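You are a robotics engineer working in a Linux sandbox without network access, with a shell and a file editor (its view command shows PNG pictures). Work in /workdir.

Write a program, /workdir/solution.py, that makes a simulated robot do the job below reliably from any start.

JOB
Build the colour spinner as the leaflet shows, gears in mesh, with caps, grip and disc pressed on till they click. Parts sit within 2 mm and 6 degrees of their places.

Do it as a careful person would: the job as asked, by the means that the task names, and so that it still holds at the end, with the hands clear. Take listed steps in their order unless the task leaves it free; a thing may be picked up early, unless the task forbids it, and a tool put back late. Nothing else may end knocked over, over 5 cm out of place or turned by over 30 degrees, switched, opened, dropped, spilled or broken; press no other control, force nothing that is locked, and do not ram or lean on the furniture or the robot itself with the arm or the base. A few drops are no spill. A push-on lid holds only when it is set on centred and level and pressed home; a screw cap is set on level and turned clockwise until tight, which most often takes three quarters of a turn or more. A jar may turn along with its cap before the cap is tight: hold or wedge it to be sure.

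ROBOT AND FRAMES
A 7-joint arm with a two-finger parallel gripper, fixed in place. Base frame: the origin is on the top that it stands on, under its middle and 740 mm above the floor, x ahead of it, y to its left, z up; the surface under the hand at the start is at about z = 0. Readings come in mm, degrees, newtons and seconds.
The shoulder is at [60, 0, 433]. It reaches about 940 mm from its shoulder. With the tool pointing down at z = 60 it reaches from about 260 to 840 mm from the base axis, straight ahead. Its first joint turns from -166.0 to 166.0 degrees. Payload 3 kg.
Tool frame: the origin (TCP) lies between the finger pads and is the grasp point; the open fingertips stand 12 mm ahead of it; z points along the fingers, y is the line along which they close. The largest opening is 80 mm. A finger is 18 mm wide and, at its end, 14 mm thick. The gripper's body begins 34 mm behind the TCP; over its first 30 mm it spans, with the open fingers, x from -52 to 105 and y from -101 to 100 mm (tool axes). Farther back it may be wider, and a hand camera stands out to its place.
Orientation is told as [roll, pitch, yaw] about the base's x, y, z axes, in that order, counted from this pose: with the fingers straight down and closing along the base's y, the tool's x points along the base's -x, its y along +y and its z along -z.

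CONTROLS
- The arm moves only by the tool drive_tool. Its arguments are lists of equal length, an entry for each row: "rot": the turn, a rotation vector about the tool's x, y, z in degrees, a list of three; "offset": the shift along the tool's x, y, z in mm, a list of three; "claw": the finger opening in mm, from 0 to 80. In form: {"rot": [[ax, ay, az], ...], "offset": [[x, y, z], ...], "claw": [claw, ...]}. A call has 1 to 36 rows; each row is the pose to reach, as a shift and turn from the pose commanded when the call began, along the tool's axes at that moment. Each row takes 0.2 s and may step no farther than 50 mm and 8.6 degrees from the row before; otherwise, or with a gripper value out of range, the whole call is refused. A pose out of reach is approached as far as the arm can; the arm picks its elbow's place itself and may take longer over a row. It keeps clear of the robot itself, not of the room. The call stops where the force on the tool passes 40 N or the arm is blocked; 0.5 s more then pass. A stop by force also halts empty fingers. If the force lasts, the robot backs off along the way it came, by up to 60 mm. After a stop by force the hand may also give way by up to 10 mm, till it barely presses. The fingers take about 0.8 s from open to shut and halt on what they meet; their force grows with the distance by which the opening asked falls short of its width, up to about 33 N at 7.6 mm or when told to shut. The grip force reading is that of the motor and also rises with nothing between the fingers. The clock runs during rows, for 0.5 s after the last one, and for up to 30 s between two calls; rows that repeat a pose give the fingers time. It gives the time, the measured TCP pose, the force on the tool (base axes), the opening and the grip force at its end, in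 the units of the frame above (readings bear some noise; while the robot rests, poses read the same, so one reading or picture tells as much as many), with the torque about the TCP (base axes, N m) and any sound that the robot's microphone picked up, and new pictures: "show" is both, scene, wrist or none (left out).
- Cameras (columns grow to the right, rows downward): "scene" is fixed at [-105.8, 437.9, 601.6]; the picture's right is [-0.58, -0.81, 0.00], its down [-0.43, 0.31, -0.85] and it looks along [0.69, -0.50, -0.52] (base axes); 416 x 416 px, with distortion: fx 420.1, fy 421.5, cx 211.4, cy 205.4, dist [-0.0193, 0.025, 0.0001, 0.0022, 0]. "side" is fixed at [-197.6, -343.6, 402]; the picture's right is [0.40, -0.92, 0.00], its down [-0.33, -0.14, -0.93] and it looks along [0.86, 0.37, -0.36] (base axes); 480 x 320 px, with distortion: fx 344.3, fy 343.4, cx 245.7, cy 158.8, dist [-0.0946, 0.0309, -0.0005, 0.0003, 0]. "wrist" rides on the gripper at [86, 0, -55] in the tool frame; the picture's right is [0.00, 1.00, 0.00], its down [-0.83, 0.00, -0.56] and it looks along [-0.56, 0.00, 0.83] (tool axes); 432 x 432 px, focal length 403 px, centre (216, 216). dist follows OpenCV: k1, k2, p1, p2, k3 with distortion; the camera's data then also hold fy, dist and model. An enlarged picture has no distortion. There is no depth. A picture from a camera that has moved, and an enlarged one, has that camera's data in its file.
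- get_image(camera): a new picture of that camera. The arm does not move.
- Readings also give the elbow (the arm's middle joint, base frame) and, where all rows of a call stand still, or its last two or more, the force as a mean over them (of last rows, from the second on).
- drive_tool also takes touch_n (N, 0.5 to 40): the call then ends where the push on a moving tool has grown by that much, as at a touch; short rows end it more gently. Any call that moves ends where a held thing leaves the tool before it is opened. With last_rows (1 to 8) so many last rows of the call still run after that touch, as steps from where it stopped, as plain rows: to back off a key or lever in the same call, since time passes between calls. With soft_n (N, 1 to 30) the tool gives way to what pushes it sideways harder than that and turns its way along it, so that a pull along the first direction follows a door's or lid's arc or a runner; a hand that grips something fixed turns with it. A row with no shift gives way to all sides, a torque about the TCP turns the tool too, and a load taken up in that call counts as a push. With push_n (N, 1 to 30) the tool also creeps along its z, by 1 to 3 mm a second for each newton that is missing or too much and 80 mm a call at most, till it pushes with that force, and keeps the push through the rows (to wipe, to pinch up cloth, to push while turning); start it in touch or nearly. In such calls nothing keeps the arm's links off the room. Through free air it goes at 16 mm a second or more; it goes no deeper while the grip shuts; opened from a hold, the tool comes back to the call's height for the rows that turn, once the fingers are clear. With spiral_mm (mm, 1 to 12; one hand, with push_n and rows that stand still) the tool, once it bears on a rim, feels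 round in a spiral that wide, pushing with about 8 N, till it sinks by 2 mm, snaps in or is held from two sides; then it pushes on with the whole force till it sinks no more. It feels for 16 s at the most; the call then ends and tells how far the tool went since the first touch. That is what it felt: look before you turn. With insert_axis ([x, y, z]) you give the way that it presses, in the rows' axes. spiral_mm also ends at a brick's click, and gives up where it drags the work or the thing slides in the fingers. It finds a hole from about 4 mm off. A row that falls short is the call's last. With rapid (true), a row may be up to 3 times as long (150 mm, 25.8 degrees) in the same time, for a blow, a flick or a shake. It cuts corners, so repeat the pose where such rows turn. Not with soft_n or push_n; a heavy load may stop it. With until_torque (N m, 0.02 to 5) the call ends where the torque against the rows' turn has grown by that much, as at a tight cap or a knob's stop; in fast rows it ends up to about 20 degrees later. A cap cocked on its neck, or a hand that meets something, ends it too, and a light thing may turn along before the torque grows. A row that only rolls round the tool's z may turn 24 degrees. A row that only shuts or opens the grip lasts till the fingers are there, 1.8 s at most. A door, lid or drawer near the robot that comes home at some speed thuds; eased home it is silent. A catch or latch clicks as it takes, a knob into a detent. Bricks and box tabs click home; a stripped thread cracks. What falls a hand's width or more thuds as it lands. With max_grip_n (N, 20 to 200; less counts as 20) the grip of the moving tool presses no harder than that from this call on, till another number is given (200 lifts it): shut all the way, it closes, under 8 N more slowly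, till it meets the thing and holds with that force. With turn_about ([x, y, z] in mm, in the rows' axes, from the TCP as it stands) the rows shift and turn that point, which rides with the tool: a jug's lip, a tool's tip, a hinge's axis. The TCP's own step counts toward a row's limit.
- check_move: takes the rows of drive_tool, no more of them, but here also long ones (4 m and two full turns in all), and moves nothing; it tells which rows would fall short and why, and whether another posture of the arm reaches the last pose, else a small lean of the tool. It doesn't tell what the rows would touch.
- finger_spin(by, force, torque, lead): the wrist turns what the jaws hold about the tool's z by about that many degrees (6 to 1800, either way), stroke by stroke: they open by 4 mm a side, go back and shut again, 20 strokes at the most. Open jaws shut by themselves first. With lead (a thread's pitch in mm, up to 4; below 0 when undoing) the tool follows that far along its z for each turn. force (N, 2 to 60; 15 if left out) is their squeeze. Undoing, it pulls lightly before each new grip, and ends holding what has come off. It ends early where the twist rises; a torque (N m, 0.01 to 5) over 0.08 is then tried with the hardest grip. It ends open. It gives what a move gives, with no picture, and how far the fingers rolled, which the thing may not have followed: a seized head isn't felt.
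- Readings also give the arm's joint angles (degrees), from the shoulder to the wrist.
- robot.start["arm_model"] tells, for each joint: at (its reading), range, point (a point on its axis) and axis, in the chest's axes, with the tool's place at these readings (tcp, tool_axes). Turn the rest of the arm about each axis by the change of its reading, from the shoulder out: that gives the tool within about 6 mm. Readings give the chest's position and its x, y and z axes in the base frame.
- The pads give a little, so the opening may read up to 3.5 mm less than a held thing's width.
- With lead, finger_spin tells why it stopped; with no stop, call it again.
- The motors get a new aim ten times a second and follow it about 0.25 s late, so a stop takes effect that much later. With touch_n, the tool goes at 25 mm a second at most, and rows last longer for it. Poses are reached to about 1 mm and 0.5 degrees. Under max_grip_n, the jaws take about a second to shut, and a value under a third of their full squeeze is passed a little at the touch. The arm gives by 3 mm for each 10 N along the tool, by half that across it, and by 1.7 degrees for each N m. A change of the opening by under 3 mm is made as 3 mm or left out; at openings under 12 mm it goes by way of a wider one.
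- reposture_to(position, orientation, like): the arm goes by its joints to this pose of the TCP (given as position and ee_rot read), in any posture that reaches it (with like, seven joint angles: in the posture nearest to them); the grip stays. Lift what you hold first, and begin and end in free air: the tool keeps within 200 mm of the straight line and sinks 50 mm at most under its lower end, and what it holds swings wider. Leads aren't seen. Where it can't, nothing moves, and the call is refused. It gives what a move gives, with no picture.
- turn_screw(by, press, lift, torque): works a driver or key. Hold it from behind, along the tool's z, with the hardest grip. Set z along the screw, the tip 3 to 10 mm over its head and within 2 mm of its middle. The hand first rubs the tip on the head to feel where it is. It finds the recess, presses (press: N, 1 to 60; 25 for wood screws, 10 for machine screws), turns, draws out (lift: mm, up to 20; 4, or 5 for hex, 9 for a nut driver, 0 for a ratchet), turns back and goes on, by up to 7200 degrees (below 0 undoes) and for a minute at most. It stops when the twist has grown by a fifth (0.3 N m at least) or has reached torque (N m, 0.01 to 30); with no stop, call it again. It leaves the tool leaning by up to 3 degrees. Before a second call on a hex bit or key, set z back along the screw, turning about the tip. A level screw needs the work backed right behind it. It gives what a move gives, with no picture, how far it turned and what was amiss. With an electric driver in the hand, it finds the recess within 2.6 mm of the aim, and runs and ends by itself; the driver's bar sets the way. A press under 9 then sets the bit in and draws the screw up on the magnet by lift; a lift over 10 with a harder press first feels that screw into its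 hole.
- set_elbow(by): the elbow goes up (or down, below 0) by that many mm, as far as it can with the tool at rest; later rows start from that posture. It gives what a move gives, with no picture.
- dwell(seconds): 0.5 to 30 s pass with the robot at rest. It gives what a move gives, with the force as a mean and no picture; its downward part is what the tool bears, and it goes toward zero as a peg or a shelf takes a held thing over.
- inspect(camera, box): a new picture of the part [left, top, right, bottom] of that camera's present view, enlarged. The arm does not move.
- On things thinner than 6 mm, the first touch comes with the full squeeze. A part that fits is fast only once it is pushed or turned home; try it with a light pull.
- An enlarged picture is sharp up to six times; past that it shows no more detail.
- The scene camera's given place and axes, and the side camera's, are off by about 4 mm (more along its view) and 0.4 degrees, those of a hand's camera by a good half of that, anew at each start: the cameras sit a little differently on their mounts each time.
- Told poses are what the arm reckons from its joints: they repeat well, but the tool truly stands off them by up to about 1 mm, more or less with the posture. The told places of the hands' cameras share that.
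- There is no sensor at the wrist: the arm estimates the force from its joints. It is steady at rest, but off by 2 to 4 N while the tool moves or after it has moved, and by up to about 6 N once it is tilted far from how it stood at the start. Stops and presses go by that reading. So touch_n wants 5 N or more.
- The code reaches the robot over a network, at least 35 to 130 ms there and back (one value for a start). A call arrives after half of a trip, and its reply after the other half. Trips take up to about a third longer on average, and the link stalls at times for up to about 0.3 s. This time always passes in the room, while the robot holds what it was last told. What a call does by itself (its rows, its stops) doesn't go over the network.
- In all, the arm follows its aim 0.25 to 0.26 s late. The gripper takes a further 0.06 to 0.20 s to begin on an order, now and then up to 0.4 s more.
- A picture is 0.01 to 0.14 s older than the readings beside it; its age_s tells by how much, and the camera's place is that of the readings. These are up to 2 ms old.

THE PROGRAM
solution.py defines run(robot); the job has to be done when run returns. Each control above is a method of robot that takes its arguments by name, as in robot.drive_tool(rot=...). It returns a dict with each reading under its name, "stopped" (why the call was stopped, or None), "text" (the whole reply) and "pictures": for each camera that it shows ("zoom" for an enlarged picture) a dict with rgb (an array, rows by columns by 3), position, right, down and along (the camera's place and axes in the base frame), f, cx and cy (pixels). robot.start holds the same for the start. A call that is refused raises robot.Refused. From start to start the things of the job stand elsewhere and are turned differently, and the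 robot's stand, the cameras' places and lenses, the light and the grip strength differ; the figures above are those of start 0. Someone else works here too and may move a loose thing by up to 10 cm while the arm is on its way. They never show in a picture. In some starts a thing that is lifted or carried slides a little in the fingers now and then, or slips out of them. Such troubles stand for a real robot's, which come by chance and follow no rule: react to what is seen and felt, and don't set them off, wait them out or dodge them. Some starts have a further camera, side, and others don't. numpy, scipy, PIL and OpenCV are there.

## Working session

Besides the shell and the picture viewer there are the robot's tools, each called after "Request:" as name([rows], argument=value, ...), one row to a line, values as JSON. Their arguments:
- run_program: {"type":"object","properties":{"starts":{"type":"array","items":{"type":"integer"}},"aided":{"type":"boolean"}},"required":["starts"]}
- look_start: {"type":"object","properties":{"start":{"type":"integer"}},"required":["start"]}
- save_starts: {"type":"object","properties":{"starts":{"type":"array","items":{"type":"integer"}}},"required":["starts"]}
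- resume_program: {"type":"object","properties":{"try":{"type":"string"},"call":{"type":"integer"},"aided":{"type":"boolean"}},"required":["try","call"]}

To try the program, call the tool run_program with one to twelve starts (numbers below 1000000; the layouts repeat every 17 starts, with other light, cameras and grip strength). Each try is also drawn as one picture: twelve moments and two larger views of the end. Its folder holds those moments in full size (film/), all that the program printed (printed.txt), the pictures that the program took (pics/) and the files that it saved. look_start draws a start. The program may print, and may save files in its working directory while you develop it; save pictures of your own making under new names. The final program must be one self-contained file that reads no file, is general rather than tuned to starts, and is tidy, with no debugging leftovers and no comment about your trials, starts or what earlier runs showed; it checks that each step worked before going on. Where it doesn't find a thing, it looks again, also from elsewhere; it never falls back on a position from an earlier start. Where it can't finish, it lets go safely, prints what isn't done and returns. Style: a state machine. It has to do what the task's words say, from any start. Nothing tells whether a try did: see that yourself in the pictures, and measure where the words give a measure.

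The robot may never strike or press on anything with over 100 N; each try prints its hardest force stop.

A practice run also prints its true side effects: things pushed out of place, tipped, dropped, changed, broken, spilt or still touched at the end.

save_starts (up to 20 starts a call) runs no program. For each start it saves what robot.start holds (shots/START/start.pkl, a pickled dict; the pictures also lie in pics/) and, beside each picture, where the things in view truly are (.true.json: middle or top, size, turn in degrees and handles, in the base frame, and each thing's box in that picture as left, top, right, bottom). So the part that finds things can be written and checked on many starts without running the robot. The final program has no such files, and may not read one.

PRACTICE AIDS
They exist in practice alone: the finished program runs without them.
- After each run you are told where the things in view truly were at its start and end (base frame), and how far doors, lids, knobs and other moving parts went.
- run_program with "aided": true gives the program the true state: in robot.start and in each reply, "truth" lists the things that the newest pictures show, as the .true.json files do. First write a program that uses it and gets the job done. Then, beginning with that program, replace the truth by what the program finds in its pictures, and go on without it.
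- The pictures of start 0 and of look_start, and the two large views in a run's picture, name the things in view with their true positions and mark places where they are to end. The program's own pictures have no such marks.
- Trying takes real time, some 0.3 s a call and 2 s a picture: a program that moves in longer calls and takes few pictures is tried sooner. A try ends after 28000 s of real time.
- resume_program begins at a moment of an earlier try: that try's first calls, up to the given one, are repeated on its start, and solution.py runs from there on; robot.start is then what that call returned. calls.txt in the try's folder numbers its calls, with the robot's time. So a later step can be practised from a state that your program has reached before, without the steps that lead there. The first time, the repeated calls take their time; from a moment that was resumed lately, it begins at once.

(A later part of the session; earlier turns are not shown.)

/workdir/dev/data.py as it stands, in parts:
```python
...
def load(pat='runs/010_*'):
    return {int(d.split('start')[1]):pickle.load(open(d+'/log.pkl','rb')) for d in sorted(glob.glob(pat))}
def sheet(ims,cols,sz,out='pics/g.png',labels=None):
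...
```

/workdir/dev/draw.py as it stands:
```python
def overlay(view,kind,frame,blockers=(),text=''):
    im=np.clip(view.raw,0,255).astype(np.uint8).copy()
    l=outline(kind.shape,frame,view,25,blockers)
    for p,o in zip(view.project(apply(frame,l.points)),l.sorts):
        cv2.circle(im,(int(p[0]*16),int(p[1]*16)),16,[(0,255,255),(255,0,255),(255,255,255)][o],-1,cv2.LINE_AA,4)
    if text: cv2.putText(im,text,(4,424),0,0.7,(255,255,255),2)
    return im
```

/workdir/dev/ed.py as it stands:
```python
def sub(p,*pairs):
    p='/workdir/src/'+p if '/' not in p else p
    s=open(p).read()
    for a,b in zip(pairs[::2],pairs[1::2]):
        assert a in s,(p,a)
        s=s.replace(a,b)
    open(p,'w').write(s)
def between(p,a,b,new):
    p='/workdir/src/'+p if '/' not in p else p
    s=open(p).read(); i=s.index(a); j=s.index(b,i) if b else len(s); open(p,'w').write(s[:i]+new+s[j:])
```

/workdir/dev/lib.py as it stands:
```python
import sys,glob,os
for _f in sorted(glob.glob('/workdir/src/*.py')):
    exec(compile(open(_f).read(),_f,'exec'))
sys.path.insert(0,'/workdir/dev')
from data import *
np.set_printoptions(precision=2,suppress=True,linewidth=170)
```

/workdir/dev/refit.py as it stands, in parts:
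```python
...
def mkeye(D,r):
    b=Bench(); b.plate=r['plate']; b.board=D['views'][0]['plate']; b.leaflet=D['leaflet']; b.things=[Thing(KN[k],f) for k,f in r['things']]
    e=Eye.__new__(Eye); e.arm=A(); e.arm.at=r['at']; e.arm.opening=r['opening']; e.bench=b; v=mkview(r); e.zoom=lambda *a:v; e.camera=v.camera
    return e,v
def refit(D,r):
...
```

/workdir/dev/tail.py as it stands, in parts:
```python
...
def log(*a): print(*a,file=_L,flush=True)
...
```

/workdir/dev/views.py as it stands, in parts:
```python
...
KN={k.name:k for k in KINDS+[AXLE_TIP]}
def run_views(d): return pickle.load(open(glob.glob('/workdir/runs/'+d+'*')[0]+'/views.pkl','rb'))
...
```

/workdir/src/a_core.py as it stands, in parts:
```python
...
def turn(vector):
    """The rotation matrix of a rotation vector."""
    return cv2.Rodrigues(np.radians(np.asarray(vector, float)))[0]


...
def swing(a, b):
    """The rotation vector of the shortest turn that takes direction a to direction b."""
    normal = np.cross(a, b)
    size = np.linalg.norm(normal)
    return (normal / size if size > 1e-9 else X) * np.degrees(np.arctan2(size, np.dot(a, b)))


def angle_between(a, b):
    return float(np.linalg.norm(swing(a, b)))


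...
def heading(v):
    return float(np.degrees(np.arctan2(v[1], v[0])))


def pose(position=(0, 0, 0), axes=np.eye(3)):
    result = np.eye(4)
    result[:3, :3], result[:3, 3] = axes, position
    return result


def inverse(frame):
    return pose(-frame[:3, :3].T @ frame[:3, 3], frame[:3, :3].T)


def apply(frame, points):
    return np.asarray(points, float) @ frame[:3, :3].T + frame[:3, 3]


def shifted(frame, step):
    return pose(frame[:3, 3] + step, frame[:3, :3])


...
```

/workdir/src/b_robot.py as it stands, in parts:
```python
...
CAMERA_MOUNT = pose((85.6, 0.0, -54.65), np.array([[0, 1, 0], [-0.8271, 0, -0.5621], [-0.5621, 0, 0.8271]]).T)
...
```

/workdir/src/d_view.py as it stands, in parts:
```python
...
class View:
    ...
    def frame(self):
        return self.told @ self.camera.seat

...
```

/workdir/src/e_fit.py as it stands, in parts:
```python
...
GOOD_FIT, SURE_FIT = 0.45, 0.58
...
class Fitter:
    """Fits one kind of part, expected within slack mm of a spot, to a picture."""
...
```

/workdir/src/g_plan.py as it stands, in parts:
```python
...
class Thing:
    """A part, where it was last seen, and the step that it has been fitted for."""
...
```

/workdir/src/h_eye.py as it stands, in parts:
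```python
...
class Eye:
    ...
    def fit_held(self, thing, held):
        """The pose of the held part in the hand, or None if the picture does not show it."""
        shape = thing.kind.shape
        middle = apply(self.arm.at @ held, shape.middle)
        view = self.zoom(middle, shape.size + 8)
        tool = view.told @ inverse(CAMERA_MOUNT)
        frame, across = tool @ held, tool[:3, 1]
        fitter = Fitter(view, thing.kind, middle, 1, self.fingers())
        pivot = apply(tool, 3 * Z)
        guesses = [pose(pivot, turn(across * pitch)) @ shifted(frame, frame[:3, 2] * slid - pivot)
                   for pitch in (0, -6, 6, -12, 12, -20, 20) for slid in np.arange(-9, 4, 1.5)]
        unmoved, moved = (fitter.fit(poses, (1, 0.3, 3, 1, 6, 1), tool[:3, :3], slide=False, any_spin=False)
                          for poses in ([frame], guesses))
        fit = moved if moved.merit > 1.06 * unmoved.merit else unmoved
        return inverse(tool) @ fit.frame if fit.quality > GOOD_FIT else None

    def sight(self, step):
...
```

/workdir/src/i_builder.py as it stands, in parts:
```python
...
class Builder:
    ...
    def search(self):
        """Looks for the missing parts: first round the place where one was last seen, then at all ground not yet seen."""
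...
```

```bash
cd /workdir && awk '/axle cap on axle D/{f=1} f' runs/018_start55/log.txt | grep -v "set_e\|plate moved" | head -130 | cut -c1-200
```

```text
> APPROACH #345 t407 cpu65 axle cap on axle D
   plan grasp None 1.2s
   plan end_grasp None 0.1s
   plan nudge [ 76.1 229.   17.2] y90 p40 r0 c148 2.1s
   v49 loose axle cap q0.74 [ 259.7 -141.6    7. ] tilt90.0 spin-90.2  0.7s
   plan grasp None 1.2s
   plan end_grasp None 0.1s
   plan nudge [ 75.4 228.7  17.2] y90 p40 r0 c142 2.2s
> NUDGE #349 t417 cpu73 
   #351 drive {'touch_n': 8} t425 [75.3, 227.6, 16.7] F [-2.0, 0.2, 2.5] op 0.0 
   #352 drive {'touch_n': 8} t428 [90.1, 242.1, 17.3] F [-2.3, 0.1, 1.7] op 0.0 stopped in row 13: touch
> APPROACH #354 t430 cpu73 axle cap on axle D
   plan grasp None 1.7s
   plan end_grasp None 0.1s
   plan nudge [ 89.9 242.8  17.2] y90 p40 r0 c128 2.6s
   v50 loose axle cap q0.72 [ 244.3 -139.5    7. ] tilt90.0 spin-90.2  0.9s
   plan grasp None 1.6s
   plan end_grasp None 0.1s
   plan nudge [ 87.9 237.9  17.2] y90 p40 r0 c135 2.5s
> NUDGE #358 t436 cpu83 
   #360 drive {'touch_n': 8} t445 [88.2, 237.4, 17.3] F [-1.9, 0.8, 2.8] op 0.0 
   #361 drive {'touch_n': 8} t448 [98.2, 247.1, 17.3] F [-0.9, 0.2, 1.9] op 0.0 stopped in row 9: touch
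> APPROACH #363 t450 cpu83 axle cap on axle D
   plan grasp None 1.6s
   plan end_grasp None 0.1s
   plan nudge [ 98.  247.8  17.2] y90 p40 r0 c125 2.3s
   v51 loose axle cap q0.75 [ 234.4 -139.4    7.1] tilt90.1 spin-90.2  0.7s
   plan grasp None 1.6s
   plan end_grasp None 0.1s
   plan nudge [ 95.1 244.8  17.2] y90 p40 r0 c128 2.4s
> NUDGE #367 t456 cpu91 
   #369 drive {'touch_n': 8} t465 [95.2, 244.1, 17.1] F [-1.1, -0.4, 2.7] op 0.0 
   #370 drive {'touch_n': 8} t469 [122.1, 270.9, 17.5] F [-4.1, 0.8, 3.1] op 0.0 
> APPROACH #372 t471 cpu91 axle cap on axle D
   plan grasp None 2.5s
   plan end_grasp None 0.1s
   plan nudge [121.9 271.6  17.2] y90 p40 r0 c98 2.8s
   v52 loose axle cap q0.76 [ 201.9 -139.2    7. ] tilt90.1 spin-90.1  0.7s
   plan grasp None 2.4s
   plan end_grasp None 0.1s
   plan nudge [118.3 267.4  17.2] y90 p40 r0 c103 2.7s
> NUDGE #376 t478 cpu103 
   #378 drive {'touch_n': 8} t488 [118.3, 266.9, 17.2] F [-1.6, 0.1, 2.7] op 0.0 
   #379 drive {'touch_n': 8} t493 [144.8, 293.4, 17.5] F [-2.7, 1.2, 2.6] op 0.0 
> APPROACH #381 t495 cpu103 axle cap on axle D
   plan grasp [164.  303.6  15.9] y134 p40 r0 c120 0.6s
   v53 loose axle cap q0.78 [ 169.8 -139.5    7. ] tilt90.0 spin-89.9  0.7s
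   plan grasp [160.4 299.5  15.9] y135 p40 r-0 c117 0.6s
> GRASP #385 t500 cpu105 
   #387 drive {'touch_n': 8} t505 [160.2, 298.9, 15.4] F [-1.4, 0.3, 1.4] op 28.0 
> CARRY #390 t508 cpu105 
   plan fitting None 0.0s
   plan setting_down [210.6 296.4  30.6] y-105 p-38 r0 c35 0.3s
   v54 held axle cap q0.72 moved [-1.6 -0.1  1.5] turned [ 0.2 -1.8 -0.2]  0.2s
   plan fitting None 0.0s
   plan setting_down [228.3 191.4  31.7] y165 p-33 r0 c36 0.3s
> CARRY #395 t516 cpu106 
   plan fitting None 0.0s
   plan setting_down [228.3 191.4  31.7] y165 p-33 r0 c36 0.3s
   v55 held axle cap q0.70 moved [-0.1 -0.4  0.1] turned [-0.3  0.1  0.4]  0.2s
   plan fitting None 0.0s
   plan setting_down [228.3 190.9  31.7] y165 p-33 r-0 c29 0.1s
> SET_DOWN #400 t525 cpu107 
   #402 drive {'touch_n': 6} t528 [228.6, 190.6, 31.5] F [-0.5, -0.1, 3.8] op 12.7 
> APPROACH #405 t531 cpu107 axle cap on axle D
   plan grasp [223.2 193.3  28.1] y165 p-15 r-0 c24 1.6s
   v56 loose axle cap q0.80 [198.4 -32.3  11.9] tilt0.0 spin136.6  0.4s
   plan grasp [225.7 192.4  28.2] y165 p-15 r-0 c24 1.7s
> GRASP #409 t535 cpu110 
   #411 drive {'touch_n': 8} t541 [226.0, 191.3, 28.5] F [-1.7, 1.2, 2.5] op 28.8 
> CARRY #414 t544 cpu110 
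   plan fitting [353.  272.3  88. ] y-165 p-15 r0 c2 0.0s
   v57 held axle cap q0.69 moved [-2.  -0.3  4.9] turned [-0.1  5.3  0. ]  0.2s
   v58 sight axle tip q0.58 True
   plan fitting [358.1 273.1  91.9] y-165 p-20 r-0 c0 0.0s
> INSERT #420 t548 cpu111 
   #424 drive {'touch_n': 16.0} t553 [361.0, 273.3, 94.1] F [-0.6, 0.1, 10.9] op 13.2 
> PRESS #424 t553 cpu111 
   #425 drive {'push_n': 30.0} t556 [363.4, 274.3, 84.8] F [3.5, -1.2, 27.4] op 13.4 
   #427 drive {'touch_n': 40.0} t558 [363.8, 275.0, 81.6] F [-0.5, 0.0, 5.4] op 13.2 stopped in row 6: the force on the tool passed its limit at 45 N (the readings are from after the stop); the comman
   #429 drive {'push_n': 30.0, 'spiral_mm': 2} t576 [363.9, 272.4, 81.3] F [2.3, 5.0, 7.5] op 13.2 the tool went since the first touch: [-0.4, -2.7, 0.3]
   #431 drive {'touch_n': 40.0} t578 [364.4, 272.8, 81.1] F [-0.1, 2.0, 6.6] op 13.2 stopped in row 5: the force on the tool passed its limit at 42 N (the readings are from after the stop); the comman
> VERIFY #435 t582 cpu111 
   v59 upright axle cap q0.29 [51.4  0.1 68.6] tilt0.4 spin169.2  0.2s
> LOST #441 t591 cpu111 
> SEARCH #441 t591 cpu111 
   v60 loose axle cap q0.82 [238.  177.1   7. ] tilt90.2 spin-74.3  0.7s
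> NEXT_STEP #460 t604 cpu113 
> APPROACH #460 t604 cpu113 axle cap on axle D
   plan grasp [331.6  19.4  16.5] y129 p45 r-0 c158 1.1s
   v61 loose axle cap q0.79 [238.2 176.9   7. ] tilt90.1 spin-74.5  0.5s
   plan grasp [331.2  19.4  16.5] y129 p45 r-0 c149 1.1s
> GRASP #466 t618 cpu116 
   #468 drive {'touch_n': 8} t623 [332.1, 19.3, 17.1] F [-1.6, 0.8, 2.0] op 31.6 
> CARRY #471 t627 cpu116 
   plan fitting None 0.0s
   plan setting_down [228.5 176.7  28. ] y159 p-30 r-0 c54 0.3s
   #473 drive {} t631 [293.4, 203.3, 199.5] F [-0.7, -0.2, 2.9] op 0.0 heard: thud | stopped in row 16: the held thing left the tool; the commanded pose is now the measured one
   TRAVEL FAILED [228.5 176.7  73. ] y159 p-30 r-0 at [293.1 204.  199.6] y155 p-19 r5 [51.8, -2.9, -15.1, 162.5, 23.4, 36.4, -138.9]
> LOST #473 t631 cpu117 
> SEARCH #473 t631 cpu117 
   v62 loose axle cap q0.79 [161.  -20.1  12. ] tilt0.1 spin136.9  0.6s
> NEXT_STEP #478 t636 cpu118 
> APPROACH #478 t636 cpu118 axle cap on axle D
   plan grasp [258.5 210.3  28. ] y164 p-5 r0 c13 2.7s
   v63 loose axle cap q0.82 [160.9 -19.7  11.9] tilt0.0 spin138.2  0.5s
   plan grasp [258.8 210.   28. ] y164 p-5 r0 c10 2.2s
> GRASP #482 t643 cpu123 
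   #484 drive {'touch_n': 8} t650 [259.4, 209.0, 28.0] F [-0.8, 1.4, 2.0] op 27.6 
> CARRY #487 t654 cpu123 
   plan fitting [351.4 271.7  87.7] y-166 p-5 r0 c1 0.1s
   v64 held axle cap q0.77 moved [-1.5 -0.3  1. ] turned [ 0.   0.3 -0. ]  0.2s
   v65 sight axle tip q0.79 True
   plan fitting [352.8 272.1  88.6] y-166 p-5 r0 c0 0.0s
> INSERT #492 t657 cpu124 
   #496 drive {'touch_n': 16.0} t662 [352.9, 271.4, 88.4] F [-2.2, 0.4, 4.9] op 13.2 
> PRESS #496 t662 cpu124 
   #497 drive {'push_n': 30.0} t664 [353.8, 271.4, 83.4] F [-5.2, -5.7, 30.2] op 13.2 heard: snap
> VERIFY #501 t668 cpu124 
   v66 upright axle cap q0.78 [51.8  0.1 70.8] tilt0.2 spin167.9  0.2s
> NEXT_STEP #508 t678 cpu124 
> APPROACH #508 t678 cpu124 crank grip on the crank gear
   plan grasp [544.7 310.1  15.6] y-17 p-0 r-0 c203 0.5s
   v67 loose crank grip q0.78 [-108.2   95.3    7.5] tilt90.0 spin118.9  0.4s
   plan grasp [544.4 309.4  15.6] y-17 p-0 r0 c203 0.6s
> GRASP #513 t684 cpu126 
   #515 drive {'touch_n': 8} t689 [544.8, 308.8, 15.8] F [-1.3, 0.6, 1.7] op 28.1 
> CARRY #518 t692 cpu126 
   plan fitting None 0.0s
   plan setting_down [516.2 480.7  27.3] y-17 p0 r0 c212 0.6s
```

```bash
cd /workdir && awk '/crank grip on the crank gear/{f=1} f' runs/018_start55/log.txt | grep -v "set_e\|plate moved" | sed -n 8,60p | cut -c1-200; cat dev/views.py; python3 dev/views.py 018_start55:54,55,56,57,58,59
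```

```text
   plan fitting None 0.0s
   plan setting_down [516.2 480.7  27.3] y-17 p0 r0 c212 0.6s
   #520 drive {} t694 [530.0, 431.9, 89.7] F [0.3, 0.5, 0.6] op 0.0 stopped in row 5: the held thing left the tool; the commanded pose is now the measured one
   TRAVEL FAILED [516.2 480.7  72.3] y-17 p0 r0 at [529.8 432.6  89.8] y-17 p-0 r-0 [51.5, 47.6, -8.9, 102.6, 12.2, 31.0, 52.3]
> LOST #520 t694 cpu126 
> SEARCH #520 t694 cpu126 
   v68 loose crank grip q0.82 [-155.   -50.2   19.5] tilt90.0 spin93.4  0.7s
> NEXT_STEP #525 t697 cpu127 
> APPROACH #525 t697 cpu127 crank grip on the crank gear
   plan grasp [473.7 442.5  29.9] y-23 p50 r-0 c150 2.2s
   v69 loose crank grip q0.81 [-154.8  -50.1   19.5] tilt90.0 spin93.3  0.4s
   plan grasp [473.6 442.2  29.9] y-23 p50 r0 c149 1.9s
> GRASP #529 t703 cpu132 
   #531 drive {'touch_n': 8} t710 [474.2, 441.1, 29.5] F [0.5, 0.7, 5.7] op 34.2 
> CARRY #534 t713 cpu132 
   plan fitting None 0.0s
   plan setting_down [519.9 474.2  27.9] y127 p-37 r-0 c35 0.2s
   v70 held crank grip q0.79 moved [ 2.3 -0.4  3.2] turned [ 0.6  1.  -0.5]  0.2s
   plan fitting None 0.0s
   plan setting_down [519.7 473.9  29.4] y127 p-38 r1 c14 0.1s
> SET_DOWN #539 t722 cpu133 
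   #541 drive {'touch_n': 6} t725 [520.3, 472.7, 29.5] F [0.0, 0.4, 4.0] op 14.1 
> APPROACH #544 t728 cpu133 crank grip on the crank gear
   plan grasp [515.  480.6  29.2] y127 p-0 r-0 c2 0.5s
   v71 loose crank grip q0.85 [-211.8  -37.4   12.1] tilt0.2 spin141.8  0.4s
   plan grasp [515.2 480.8  29.2] y127 p0 r0 c0 0.5s
> GRASP #549 t733 cpu134 
   #551 drive {'touch_n': 8} t738 [515.5, 479.8, 28.9] F [-0.8, -0.1, 2.4] op 29.1 
> CARRY #554 t741 cpu134 
   plan fitting [338.4 259.5  80.3] y43 p-0 r0 c7 0.1s
   v72 held crank grip q0.83 moved [-1.  -0.4  2.2] turned [-0.1  1.1  0. ]  0.3s
   v73 sight crank gear q0.65 True
   plan fitting [337.  258.4  82.5] y43 p-1 r-0 c0 0.0s
> INSERT #559 t746 cpu135 
   #563 drive {'touch_n': 16.0} t751 [337.4, 257.5, 82.9] F [-1.6, -0.6, 5.2] op 14.1 
> PRESS #563 t751 cpu135 
   #564 drive {'push_n': 30.0} t754 [337.7, 257.4, 76.3] F [-6.2, -3.9, 28.4] op 14.1 heard: snap
> VERIFY #568 t758 cpu135 
   v74 upright crank grip q0.84 [69.5  0.1 63.1] tilt0.1 spin57.6  0.2s
> NEXT_STEP #573 t762 cpu136 
> APPROACH #573 t762 cpu136 colour disc on the tall pinion
   plan grasp [399.6 455.9  27.5] y-26 p-0 r0 c3 0.7s
   v75 loose colour disc q0.81 [-110.2  -99.    11.9] tilt0.1 spin136.6  0.2s
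   plan grasp [399.5 455.3  27.5] y-26 p-0 r0 c3 0.7s
> GRASP #578 t768 cpu137 
   #580 drive {'touch_n': 8} t772 [399.4, 454.7, 26.9] F [-1.4, 0.5, 1.7] op 65.9 
> CARRY #583 t776 cpu137 
   plan fitting [425.7 343.3  81.5] y-26 p0 r0 c0 0.0s
   v76 held colour disc q0.66 moved [-0.4 -0.3 -0.2] turned [-0.4 -0.  -0. ]  0.2s
   v77 sight tall pinion q0.63 True
   plan fitting [425.7 343.5  81.3] y-26 p0 r-0 c0 0.0s
> INSERT #588 t779 cpu138 
   #592 drive {'touch_n': 16.0} t784 [426.0, 342.8, 82.1] F [-2.0, -1.0, 1.1] op 51.1 stopped in row 4: touch
exec(open('/workdir/dev/lib.py').read()); exec(open('/workdir/dev/draw.py').read())
import pickle
KN={k.name:k for k in KINDS+[AXLE_TIP]}
def run_views(d): return pickle.load(open(glob.glob('/workdir/runs/'+d+'*')[0]+'/views.pkl','rb'))
def mkview(r):
    c=Camera(); c.seat=r['seat']; c.gains=r['gains']
    v=View.__new__(View); v.told=r['told']; v.camera=c; v.raw=r['raw'].astype(np.float32); v.f=r['f']; v.centre=r['centre']; v.size=np.array(v.raw.shape[1::-1]); return v
def show(specs,cols=4,sz=300,plain=False):
    ims=[];lab=[]
    for s in specs:
        d,ns=s.split(':'); D=run_views(d)
        for n in ns.split(','):
            r=D['views'][int(n)]; v=mkview(r)
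            ims.append(v.raw if r['frame'] is None or plain else overlay(v,KN[r['kind']],r['frame'])); lab.append('%s v%s %s %.2f'%(d[4:],n,r['tag'],r['q']))
    sheet(ims,cols,sz,labels=lab)
if __name__=='__main__' and len(sys.argv)>1 and ':' in sys.argv[1]: show([a for a in sys.argv[1:] if ':' in a],plain='-p' in sys.argv)
```

View /workdir/pics/g.png

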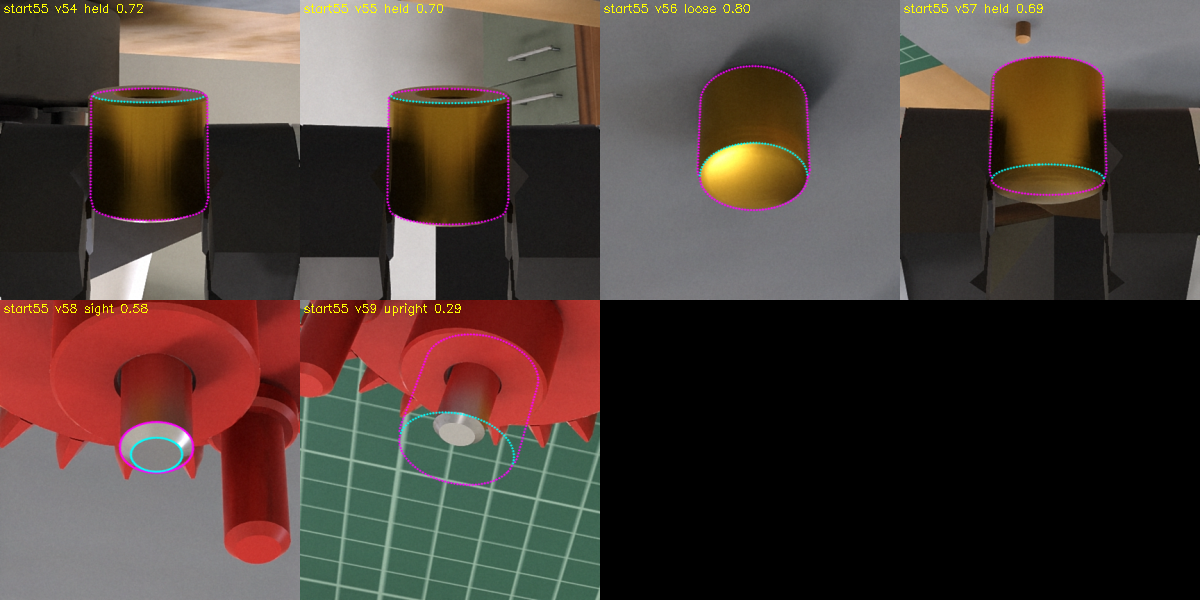

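```bash
cd /workdir && cat dev/refit.py; cat > /tmp/h.py <<'EOF'
import re,glob,numpy as np
n=0
for f in sorted(glob.glob('/workdir/runs/01[4-8]_*/log.txt')):
    L=open(f).read().split('\n')
    for i,l in enumerate(L):
        m=re.match(r'\s+v(\d+) held (.*) q([\d.]+) moved \[(.*?)\] turned \[(.*?)\]',l)
        if not m: continue
        n+=1
        mv=np.array(m[4].split(),float); tu=np.array(m[5].split(),float)
        if np.linalg.norm(mv)>3 or np.linalg.norm(tu)>2.5:
            nxt=[x.split()[1] for x in L[i:i+22] if x.startswith('>')][:4]
            print(f.split('/')[-2],m[1],m[2],m[3],mv,tu,' '.join(nxt))
print(n)
EOF
python3 /tmp/h.py
```

```text
exec(open("/workdir/dev/views.py").read().rsplit("\nif __n"+"ame__",1)[0])
class A: pass
def mkeye(D,r):
    b=Bench(); b.plate=r['plate']; b.board=D['views'][0]['plate']; b.leaflet=D['leaflet']; b.things=[Thing(KN[k],f) for k,f in r['things']]
    e=Eye.__new__(Eye); e.arm=A(); e.arm.at=r['at']; e.arm.opening=r['opening']; e.bench=b; v=mkview(r); e.zoom=lambda *a:v; e.camera=v.camera
    return e,v
def refit(D,r):
    e,v=mkeye(D,r); k=KN[r['kind']]
    near=min([t for t in e.bench.things if t.kind is k],key=lambda t:np.linalg.norm(t.middle-r.get('spot',apply(r['frame'],k.shape.middle))),default=None)
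    if r['tag']=='loose': return v,e.fit_loose(k,r['spot'],r['slack'],near if r['slack']==8 else None)
    if r['tag']=='upright': near.frame=r['guess']; return v,e.fit_upright(near,r['rise'])
    if r['tag']=='held':
        q=[]; f0=Fitter.fit
        Fitter.fit=lambda *a,**kk:(q.append(f0(*a,**kk)),q[-1])[1]
        e.fit_held(near,r['guess']); Fitter.fit=f0; return v,q[-1]
if __name__=='__main__' and len(sys.argv)>1 and ':' in sys.argv[1]:
    ims=[];lab=[]
    for s in sys.argv[1:]:
        d,ns=s.split(':'); D=run_views(d)
        for n in ns.split(','):
            r=D['views'][int(n)]; v,f=refit(D,r); k=KN[r['kind']]
            ims.append(overlay(v,k,f.frame)); lab.append('%s v%s %.2f>%.2f'%(d[4:],n,r['q'],f.quality)); print(lab[-1],apply(f.frame,k.shape.middle),f.frame[:3,2])
    sheet(ims,4,300,labels=lab)
015_start2 37 crank gear 0.62 [ 0.  -0.1 -0.6] [-1.7  4.9 -0.1] INSERT VERIFY NEXT_STEP APPROACH
015_start5 40 crank gear 0.62 [-0.5 -0.3  5.2] [ 0.1 -0.7  0. ] INSERT VERIFY NEXT_STEP APPROACH
015_start5 58 crank grip 0.66 [ 2.8 -0.4 -1.3] [0.  2.2 0.1] SET_DOWN APPROACH APPROACH APPROACH
016_start10 15 tall pinion 0.51 [-1.4  0.4 -0.2] [0.1 5.4 0.3] SET_DOWN APPROACH APPROACH GRASP
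016_start14 27 blue gear 0.62 [ 0.  -0.6  1.2] [-0.3  3.   0. ] INSERT VERIFY NEXT_STEP APPROACH
016_start14 59 crank grip 0.77 [ 0.5 -0.5 -0.8] [ 0.5 -5.9 -0.3] CARRY CARRY SET_DOWN APPROACH
016_start14 60 crank grip 0.82 [-0.9 -0.4  1.3] [-0.3  6.2  0.2] CARRY SET_DOWN APPROACH GRASP
017_start36 31 yellow gear 0.68 [-1.9 -0.2  4. ] [0.1 0.8 0. ] INSERT VERIFY NEXT_STEP APPROACH
017_start49 83 axle cap 0.72 [-0.4  0.3  7.5] [ 0.7  0.4 -0. ] SET_DOWN APPROACH GRASP CARRY
018_start55 57 axle cap 0.69 [-2.  -0.3  4.9] [-0.1  5.3  0. ] INSERT PRESS VERIFY LOST
018_start55 70 crank grip 0.79 [ 2.3 -0.4  3.2] [ 0.6  1.  -0.5] SET_DOWN APPROACH GRASP CARRY
485
```

```bash
cd /workdir && cat > /tmp/h2.py <<'EOF'
import re,glob,numpy as np,collections
out=collections.defaultdict(list)
for f in sorted(glob.glob('/workdir/runs/01[4-9]_*/log.txt')+glob.glob('/workdir/runs/0[2-9]*/log.txt')):
    L=open(f).read().split('\n'); step=''
    for i,l in enumerate(L):
        if l.startswith('> APPROACH'): step=' '.join(l.split()[5:7])
        if l.startswith('> INSERT'):
            m=re.search(r'\[(.*?)\]',L[i-1]); 
            if not m: continue
            p=np.array(m[1].split(),float); j=i+1; seq=[]
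            while j<len(L) and not re.match('> (VERIFY|CARRY|LOST)',L[j]):
                m=re.search(r"drive (\{.*?\}) t\d+ \[(.*?)\] F \[(.*?)\]",L[j])
                if m:
                    d=np.array(m[2].split(','),float)-p; o=m[1]
                    seq.append(('S' if 'spiral' in o else 'P' if 'push' in o else 'H' if '40' in o else 't')+'%.1f'%d[2]+('*' if 'snap' in L[j] else ''))
                j+=1
            out[step].append(' '.join(seq))
for k,v in out.items():
    if any(w in k for w in ('cap','grip','disc')) or '-a' in __import__('sys').argv: print(k,len(v),' | '.join(v)); print()
EOF
python3 /tmp/h2.py
```

```text
axle cap 62 t0.1 P-2.5* | t-0.2 P-2.3* | t-0.3 P-6.1* | t-0.4 P-1.7* | t0.0 P-3.4* | t-0.1 P-2.5* | t-0.5 P-3.9* | t0.0 P-3.1* | t-0.5 P-2.2* | t-0.5 P-1.9* | t-0.4 P-4.3* | t-0.3 P-2.6* | t-0.3 P-2.0* | t-0.4 P-2.7* | t-0.7 P-3.0* | t-0.5 P-2.6* | t-0.1 P-3.3* | t-0.5 P-3.8* | t-0.2 P-3.4* | t-0.3 P-3.3* t-1.9 | t-0.5 P-1.9* | t-0.1 P-1.7* | t0.2 P-3.8* | t-0.6 P-2.3* | t-0.3 P-4.4* | t-0.2 P-1.8* | t-0.5 P-3.3* | t-0.2 P-1.3* | t-0.3 P-1.9* | t-0.4 P-2.2* | t-0.1 P-4.5* | t0.0 P-2.3* | t-0.6 P-2.0* | t-1.5* | t-0.5 P-2.0* | t-0.2 P-6.3* | t-0.2 P-2.5* | t-0.4 P-1.6* | t-0.4 P-4.4* | t-0.2 P-1.6* | t-0.4 P-3.7* | t0.1* | t0.1 P-1.8* | t0.0 P-4.0* | t-0.3 P-1.7* | t-0.6 P-1.5* | t-0.3 P-2.3* | t-0.5 P-2.3* | t-0.2 P-2.1* | t2.2 P-7.1 H-10.3 S-10.6 H-10.8 | t-0.2 P-5.2* | t-0.3 P-2.0* | t0.1 P-1.1* | t0.2 P-3.4* | t-0.2 P-5.2* | t-0.4 P-3.7* | t-0.4 P-3.2* | t-0.3 P-1.9* | t0.0 P-3.5* | t-0.1 P-4.5* | t-0.3 P-1.8* | t-0.3 P-1.2*

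crank grip 16 t0.7 P-1.2* | t0.3 P-8.4* | t0.0 P-4.0* | t-0.2 P-4.6* | t10.2 P-2.6* | t10.2 P4.5 S4.5 t-4.5* t-4.2 t-4.2 t10.1 t51.0 | t10.6 P-2.2* | t1.1 P-2.4* t-2.3 t-2.4 t10.6 t50.0 | t0.3 P-4.4* | t10.8 P-2.1* | t-0.3 P-4.3* | t10.3 P-2.7* | t0.4 P-6.2* | t11.3 P-1.4* | t0.3 P-2.6* | t10.4 P-3.3*

colour disc 16 t5.0 S0.8 t0.6 P-0.7* | t0.6 P-2.0* | t0.6 P-2.6* | t0.5 P-2.5* | t5.1 P-2.2* | t35.2 t17.2 t9.3 t0.5 P-2.5* t-2.5 t-2.5 t2.0 t42.7 | t0.7 P-1.2* | t35.0 t17.0 t9.6 t6.5 t6.0 S1.3 t1.2 P-0.8* t-0.8 t-0.7 t0.7 t41.7 | t0.8 P-2.9* | t0.8 P-1.4* | t0.7 P-2.1* | t5.6 P5.0 H4.2 S-2.0* | t0.8 P-2.1* | t5.5 P4.1 H3.7 S-1.8* | t5.1 P-1.9* | t5.0 P-1.4*
```

```bash
cd /workdir && ls shots | tr '\n' ' '; ls shots/0 shots/0/pics runs/018_start52; cat > /tmp/lay.py <<'EOF'
exec(open('/workdir/dev/refit.py').read().rsplit("\nif __name",1)[0])
import collections
seen={}
for d in sorted(glob.glob('/workdir/runs/01[4-8]_*')):
    s=int(d.split('start')[1])%17
    try: D=pickle.load(open(d+'/views.pkl','rb'))
    except Exception: continue
    for r in D['views']:
        if len(r['things'])==12: seen[s]=(D['views'][0]['plate'],D['leaflet'],r['things']); break
pickle.dump(seen,open('/workdir/dev/layouts.pkl','wb'))
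by=collections.defaultdict(list)
for s,(P,Lf,th) in sorted(seen.items()):
    l=inverse(P)@Lf
    print(s,'plate',P[:2,3].round(),round(heading(P[:3,0])),'leaflet',l[:2,3].round(),round(heading(l[:3,0])))
    for k,f in th:
        F=inverse(P)@f; m=apply(F,KN[k].shape.middle); t=angle_between(F[:3,2],Z); by[k].append('%.0f,%.0f%s'%(m[0],m[1],'' if t<3 else '/%.0f'%t))
for k,v in by.items(): print(k,' '.join(v))
EOF
python3 /tmp/lay.py
```

```text
0 1 10 11 12 13 14 15 16 2 3 4 5 6 7 8 9 runs/018_start52:
calls.txt
film
film.png
log.txt
pics
printed.txt
solution.py
views.pkl

shots/0:
pics
start.pkl

shots/0/pics:
000_scene.json
000_scene.png
000_scene.true.json
000_side.json
000_side.png
000_side.true.json
000_wrist.json
000_wrist.png
000_wrist.true.json
0 plate [495. -61.] 180 leaflet [ 78. 152.] -4
1 plate [ 308. -392.] 135 leaflet [103. 185.] -6
2 plate [393. 308.] -135 leaflet [ 45. 198.] 3
3 plate [ 343. -358.] 135 leaflet [-86. 172.] 0
4 plate [390. 309.] -135 leaflet [-13. 195.] -3
5 plate [496. -59.] -180 leaflet [-21. 183.] 8
6 plate [496. -60.] -180 leaflet [-100.  189.] 2
7 plate [427. 272.] -135 leaflet [-101.  196.] -10
8 plate [494. -61.] 180 leaflet [-30. 196.] -11
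9 plate [393. 308.] -135 leaflet [-87. 164.] 4
10 plate [ 495. -110.] 180 leaflet [-95. 205.] -17
11 plate [ 343. -356.] 135 leaflet [-95. 166.] 12
12 plate [496. -60.] 180 leaflet [-18. 173.] 2
13 plate [494. -60.] 180 leaflet [-30. 151.] 1
14 plate [ 308. -393.] 135 leaflet [-40. 175.] -1
15 plate [ 308. -392.] 135 leaflet [104. 155.] -6
16 plate [393. 307.] -135 leaflet [ 69. 191.] -4
colour disc -111,-97 -110,-98 -111,-96 -111,-97 -110,-98 -110,-97 -110,-97 -110,-97 -110,-99 -111,-96 -112,-98 -111,-98 -110,-98 -110,-98 -110,-98 -110,-98 -110,-98
blue gear -292,-13 -233,-31 -215,-21 -287,2 -241,-28 -234,-49 -287,-14 -293,-38 -233,-25 -228,15 -261,9 -298,-34 -265,-34 -292,-36 -233,3 -242,-14 -256,-37
long spacer -159,-49 -216,-116 -283,-168 -200,-35 -218,-124 -200,-164 -173,-133 -235,-159 -184,-168 -258,-60 -273,-100 -183,-27 -167,-110 -204,-139 -146,-152 -284,-149 -170,-20
short spacer -285,-179 -266,-171 -211,-123 -246,-128 -158,-33 -245,-174 -217,-177 -283,-149 -274,-173 -146,-161 -197,-118 -217,-116 -157,-170 -256,-96 -265,-164 -190,-177 -202,-114
axle cap -179,-166 279,70 6,-123 5,126 -218,-172 275,-138 -232,-168 -48,-122 236,-120 -280,-167 105,117 292,-177 -255,-113 -153,20 259,-148/90 -58,-114 -165,-100 283,-125 -162,-170 115,-66 246,-62 103,93 -194,-46 262,-63 -278,-114 266,76 51,-97 -269,-169 -49,-120 286,61 -209,-56 -159,-0 250,-164 -290,-148 130,-12 285,-72 -203,-170 112,17 264,-134 -220,-69 126,23 265,-68 -211,-167 139,-32 250,-59 -239,-75 56,-93 285,-105 47,125 -224,-166 290,-173
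crank gear 159,11 160,9 232,86/14 241,93 187,44 169,53 206,102 169,54 194,97 205,107 240,96 188,68/25 223,101 161,-33 206,107 203,89 245,102
tall pinion 30,101 -146,118/102 -123,24 18,-111 17,-101 -151,83 -136,41 -153,98 -129,1 -136,49 -134,124/102 101,-88 -125,88 -139,82 -167,125/102 -125,8 35,-116
medium spacer 208,-78 217,-73 205,-47 196,14 203,-40 225,-60 186,-43 193,-57 190,-67 175,-84 221,-88 168,-34 215,-83 194,-94 185,-36 166,21 183,79
crank grip 56,-118/90 -107,76/90 107,-11/90 106,11/90 -110,106/90 110,-51/90 29,-118/90 147,-109/90 -138,90/90 116,-113/90 4,-122/90 49,-95/90 2,-105/90 131,79/90 33,-126/90 106,71 -122,76/90
yellow gear 260,13 260,9 259,11 259,11 259,9 260,10 260,10 260,10 260,10 259,12 258,12 259,10 260,10 259,11 261,10 260,9 260,10
```

```bash
cd /workdir && python3 - <<'EOF'
exec(open('dev/ed.py').read())
sub('h_eye.py','''        guesses = [pose(pivot, turn(across * pitch)) @ shifted(frame, frame[:3, 2] * slid - pivot)
                   for pitch in (0, -6, 6, -12, 12, -20, 20) for slid in np.arange(-9, 4, 1.5)]
        unmoved, moved = (fitter.fit(poses, (1, 0.3, 3, 1, 6, 1), tool[:3, :3], slide=False, any_spin=False)
                          for poses in ([frame], guesses))
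        fit = moved if moved.merit > 1.06 * unmoved.merit else unmoved
        return inverse(tool) @ fit.frame if fit.quality > GOOD_FIT else None
''','''        slid = [shifted(frame, way * length) for way in (frame[:3, 2], Z) for length in np.arange(-9, 4, 1.5)]
        turned = [pose(pivot, turn(across * pitch)) @ shifted(guess, -pivot) for pitch in (-6, 6, -12, 12, -20, 20) for guess in slid]
        fits = [(odds, fitter.fit(guesses, (1, 0.3, 3, 1, 6, 1), tool[:3, :3], slide=False, any_spin=False))
                for odds, guesses in ((1.0, [frame]), (0.95, slid), (0.88, turned))]
        _, fit = max(fits, key=lambda pair: pair[0] * pair[1].merit)
        return inverse(tool) @ fit.frame if fit.quality > GOOD_FIT else None
''')
EOF
cat > /tmp/t2.py <<'EOF'
exec(open('/workdir/dev/refit.py').read().rsplit("\nif __name",1)[0])
ims=[];lab=[]
for s in '015_start2:37 015_start5:40,58 016_start10:15 016_start14:27,59,60 017_start36:31 017_start49:83 018_start55:57,70'.split():
    d,ns=s.split(':'); D=run_views(d)
    for n in ns.split(','):
        r=D['views'][int(n)]; e,v=mkeye(D,r); k=KN[r['kind']]; th=Thing(k,r['frame'])
        q=[]; f0=Fitter.fit
        Fitter.fit=lambda *a,**kk:(q.append(f0(*a,**kk)),q[-1])[1]
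        h=e.fit_held(th,r['guess']); Fitter.fit=f0
        g=k.shape.grasp_point; T=v.told@inverse(CAMERA_MOUNT)
        print(s[:12],n,k.name,' | '.join('%.0f %s %.1f'%(f.merit,(apply(inverse(T)@f.frame,g)-apply(r['guess'],g)).round(1),swing(r['guess'][:3,2],(inverse(T)@f.frame)[:3,2])[1]) for f in q))
        if h is not None: ims.append(overlay(v,k,T@h)); lab.append(d[4:]+' '+n)
sheet(ims,4,300,labels=lab)
EOF
python3 /tmp/t2.py
```

```text
015_start2:3 37 crank gear 123 [ 0.2 -0.  -0.4] 2.5 | 134 [ 0.5 -0.1 -1.3] 2.7 | 138 [ 0.  -0.1 -0.6] 5.1
015_start5:4 40 crank gear 11 [-0.5 -0.   0.3] -0.8 | 121 [-0.3 -0.2  5.4] -2.5 | 122 [-0.7 -0.2  5.5] -0.8
015_start5:4 58 crank grip 86 [ 2.5 -0.4 -1.1] 2.1 | 89 [ 2.7 -0.4 -1.2] 2.1 | 87 [ 2.8 -0.4 -1.3] 2.2
016_start10: 15 tall pinion 8 [0.1 0.4 0.5] 0.7 | 43 [-3.1  0.4 -0.3] -1.7 | 47 [-3.1  0.4  1.6] 8.2
016_start14: 27 blue gear 166 [-0.1 -0.7  0.9] 1.0 | 176 [-0.5 -0.7  1.7] 2.0 | 167 [ 0.  -0.6  1.2] 2.9
016_start14: 59 crank grip 83 [-0.5 -0.6  0.6] 0.5 | 83 [-0.5 -0.6  0.6] 0.5 | 113 [-0.5 -0.6  0.6] 0.1
016_start14: 60 crank grip 76 [ 0.2 -0.1 -0.1] -0.1 | 76 [ 0.2 -0.1 -0.1] -0.1 | 80 [-0.9 -0.4  1.3] 6.2
017_start36: 31 yellow gear 85 [ 0.8 -0.2  0.6] -2.7 | 199 [-1.9 -0.2  4. ] 0.8 | 136 [-2.2 -0.2  4.6] 5.8
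017_start49: 83 axle cap 16 [-0.9  0.1  0.2] -6.8 | 93 [-0.4  0.3  7.5] 0.4 | 95 [-0.8  0.3  7.8] 0.2
018_start55: 57 axle cap 34 [-2.  -0.2  2.1] 0.5 | 80 [-0.3 -0.4  3. ] 0.6 | 81 [-2.  -0.3  5. ] 5.3
018_start55: 70 crank grip 24 [ 1.   0.  -1.3] -1.5 | 110 [ 2.2 -0.4  3.3] 1.1 | 77 [ 2.3 -0.4  3.2] 1.0
```

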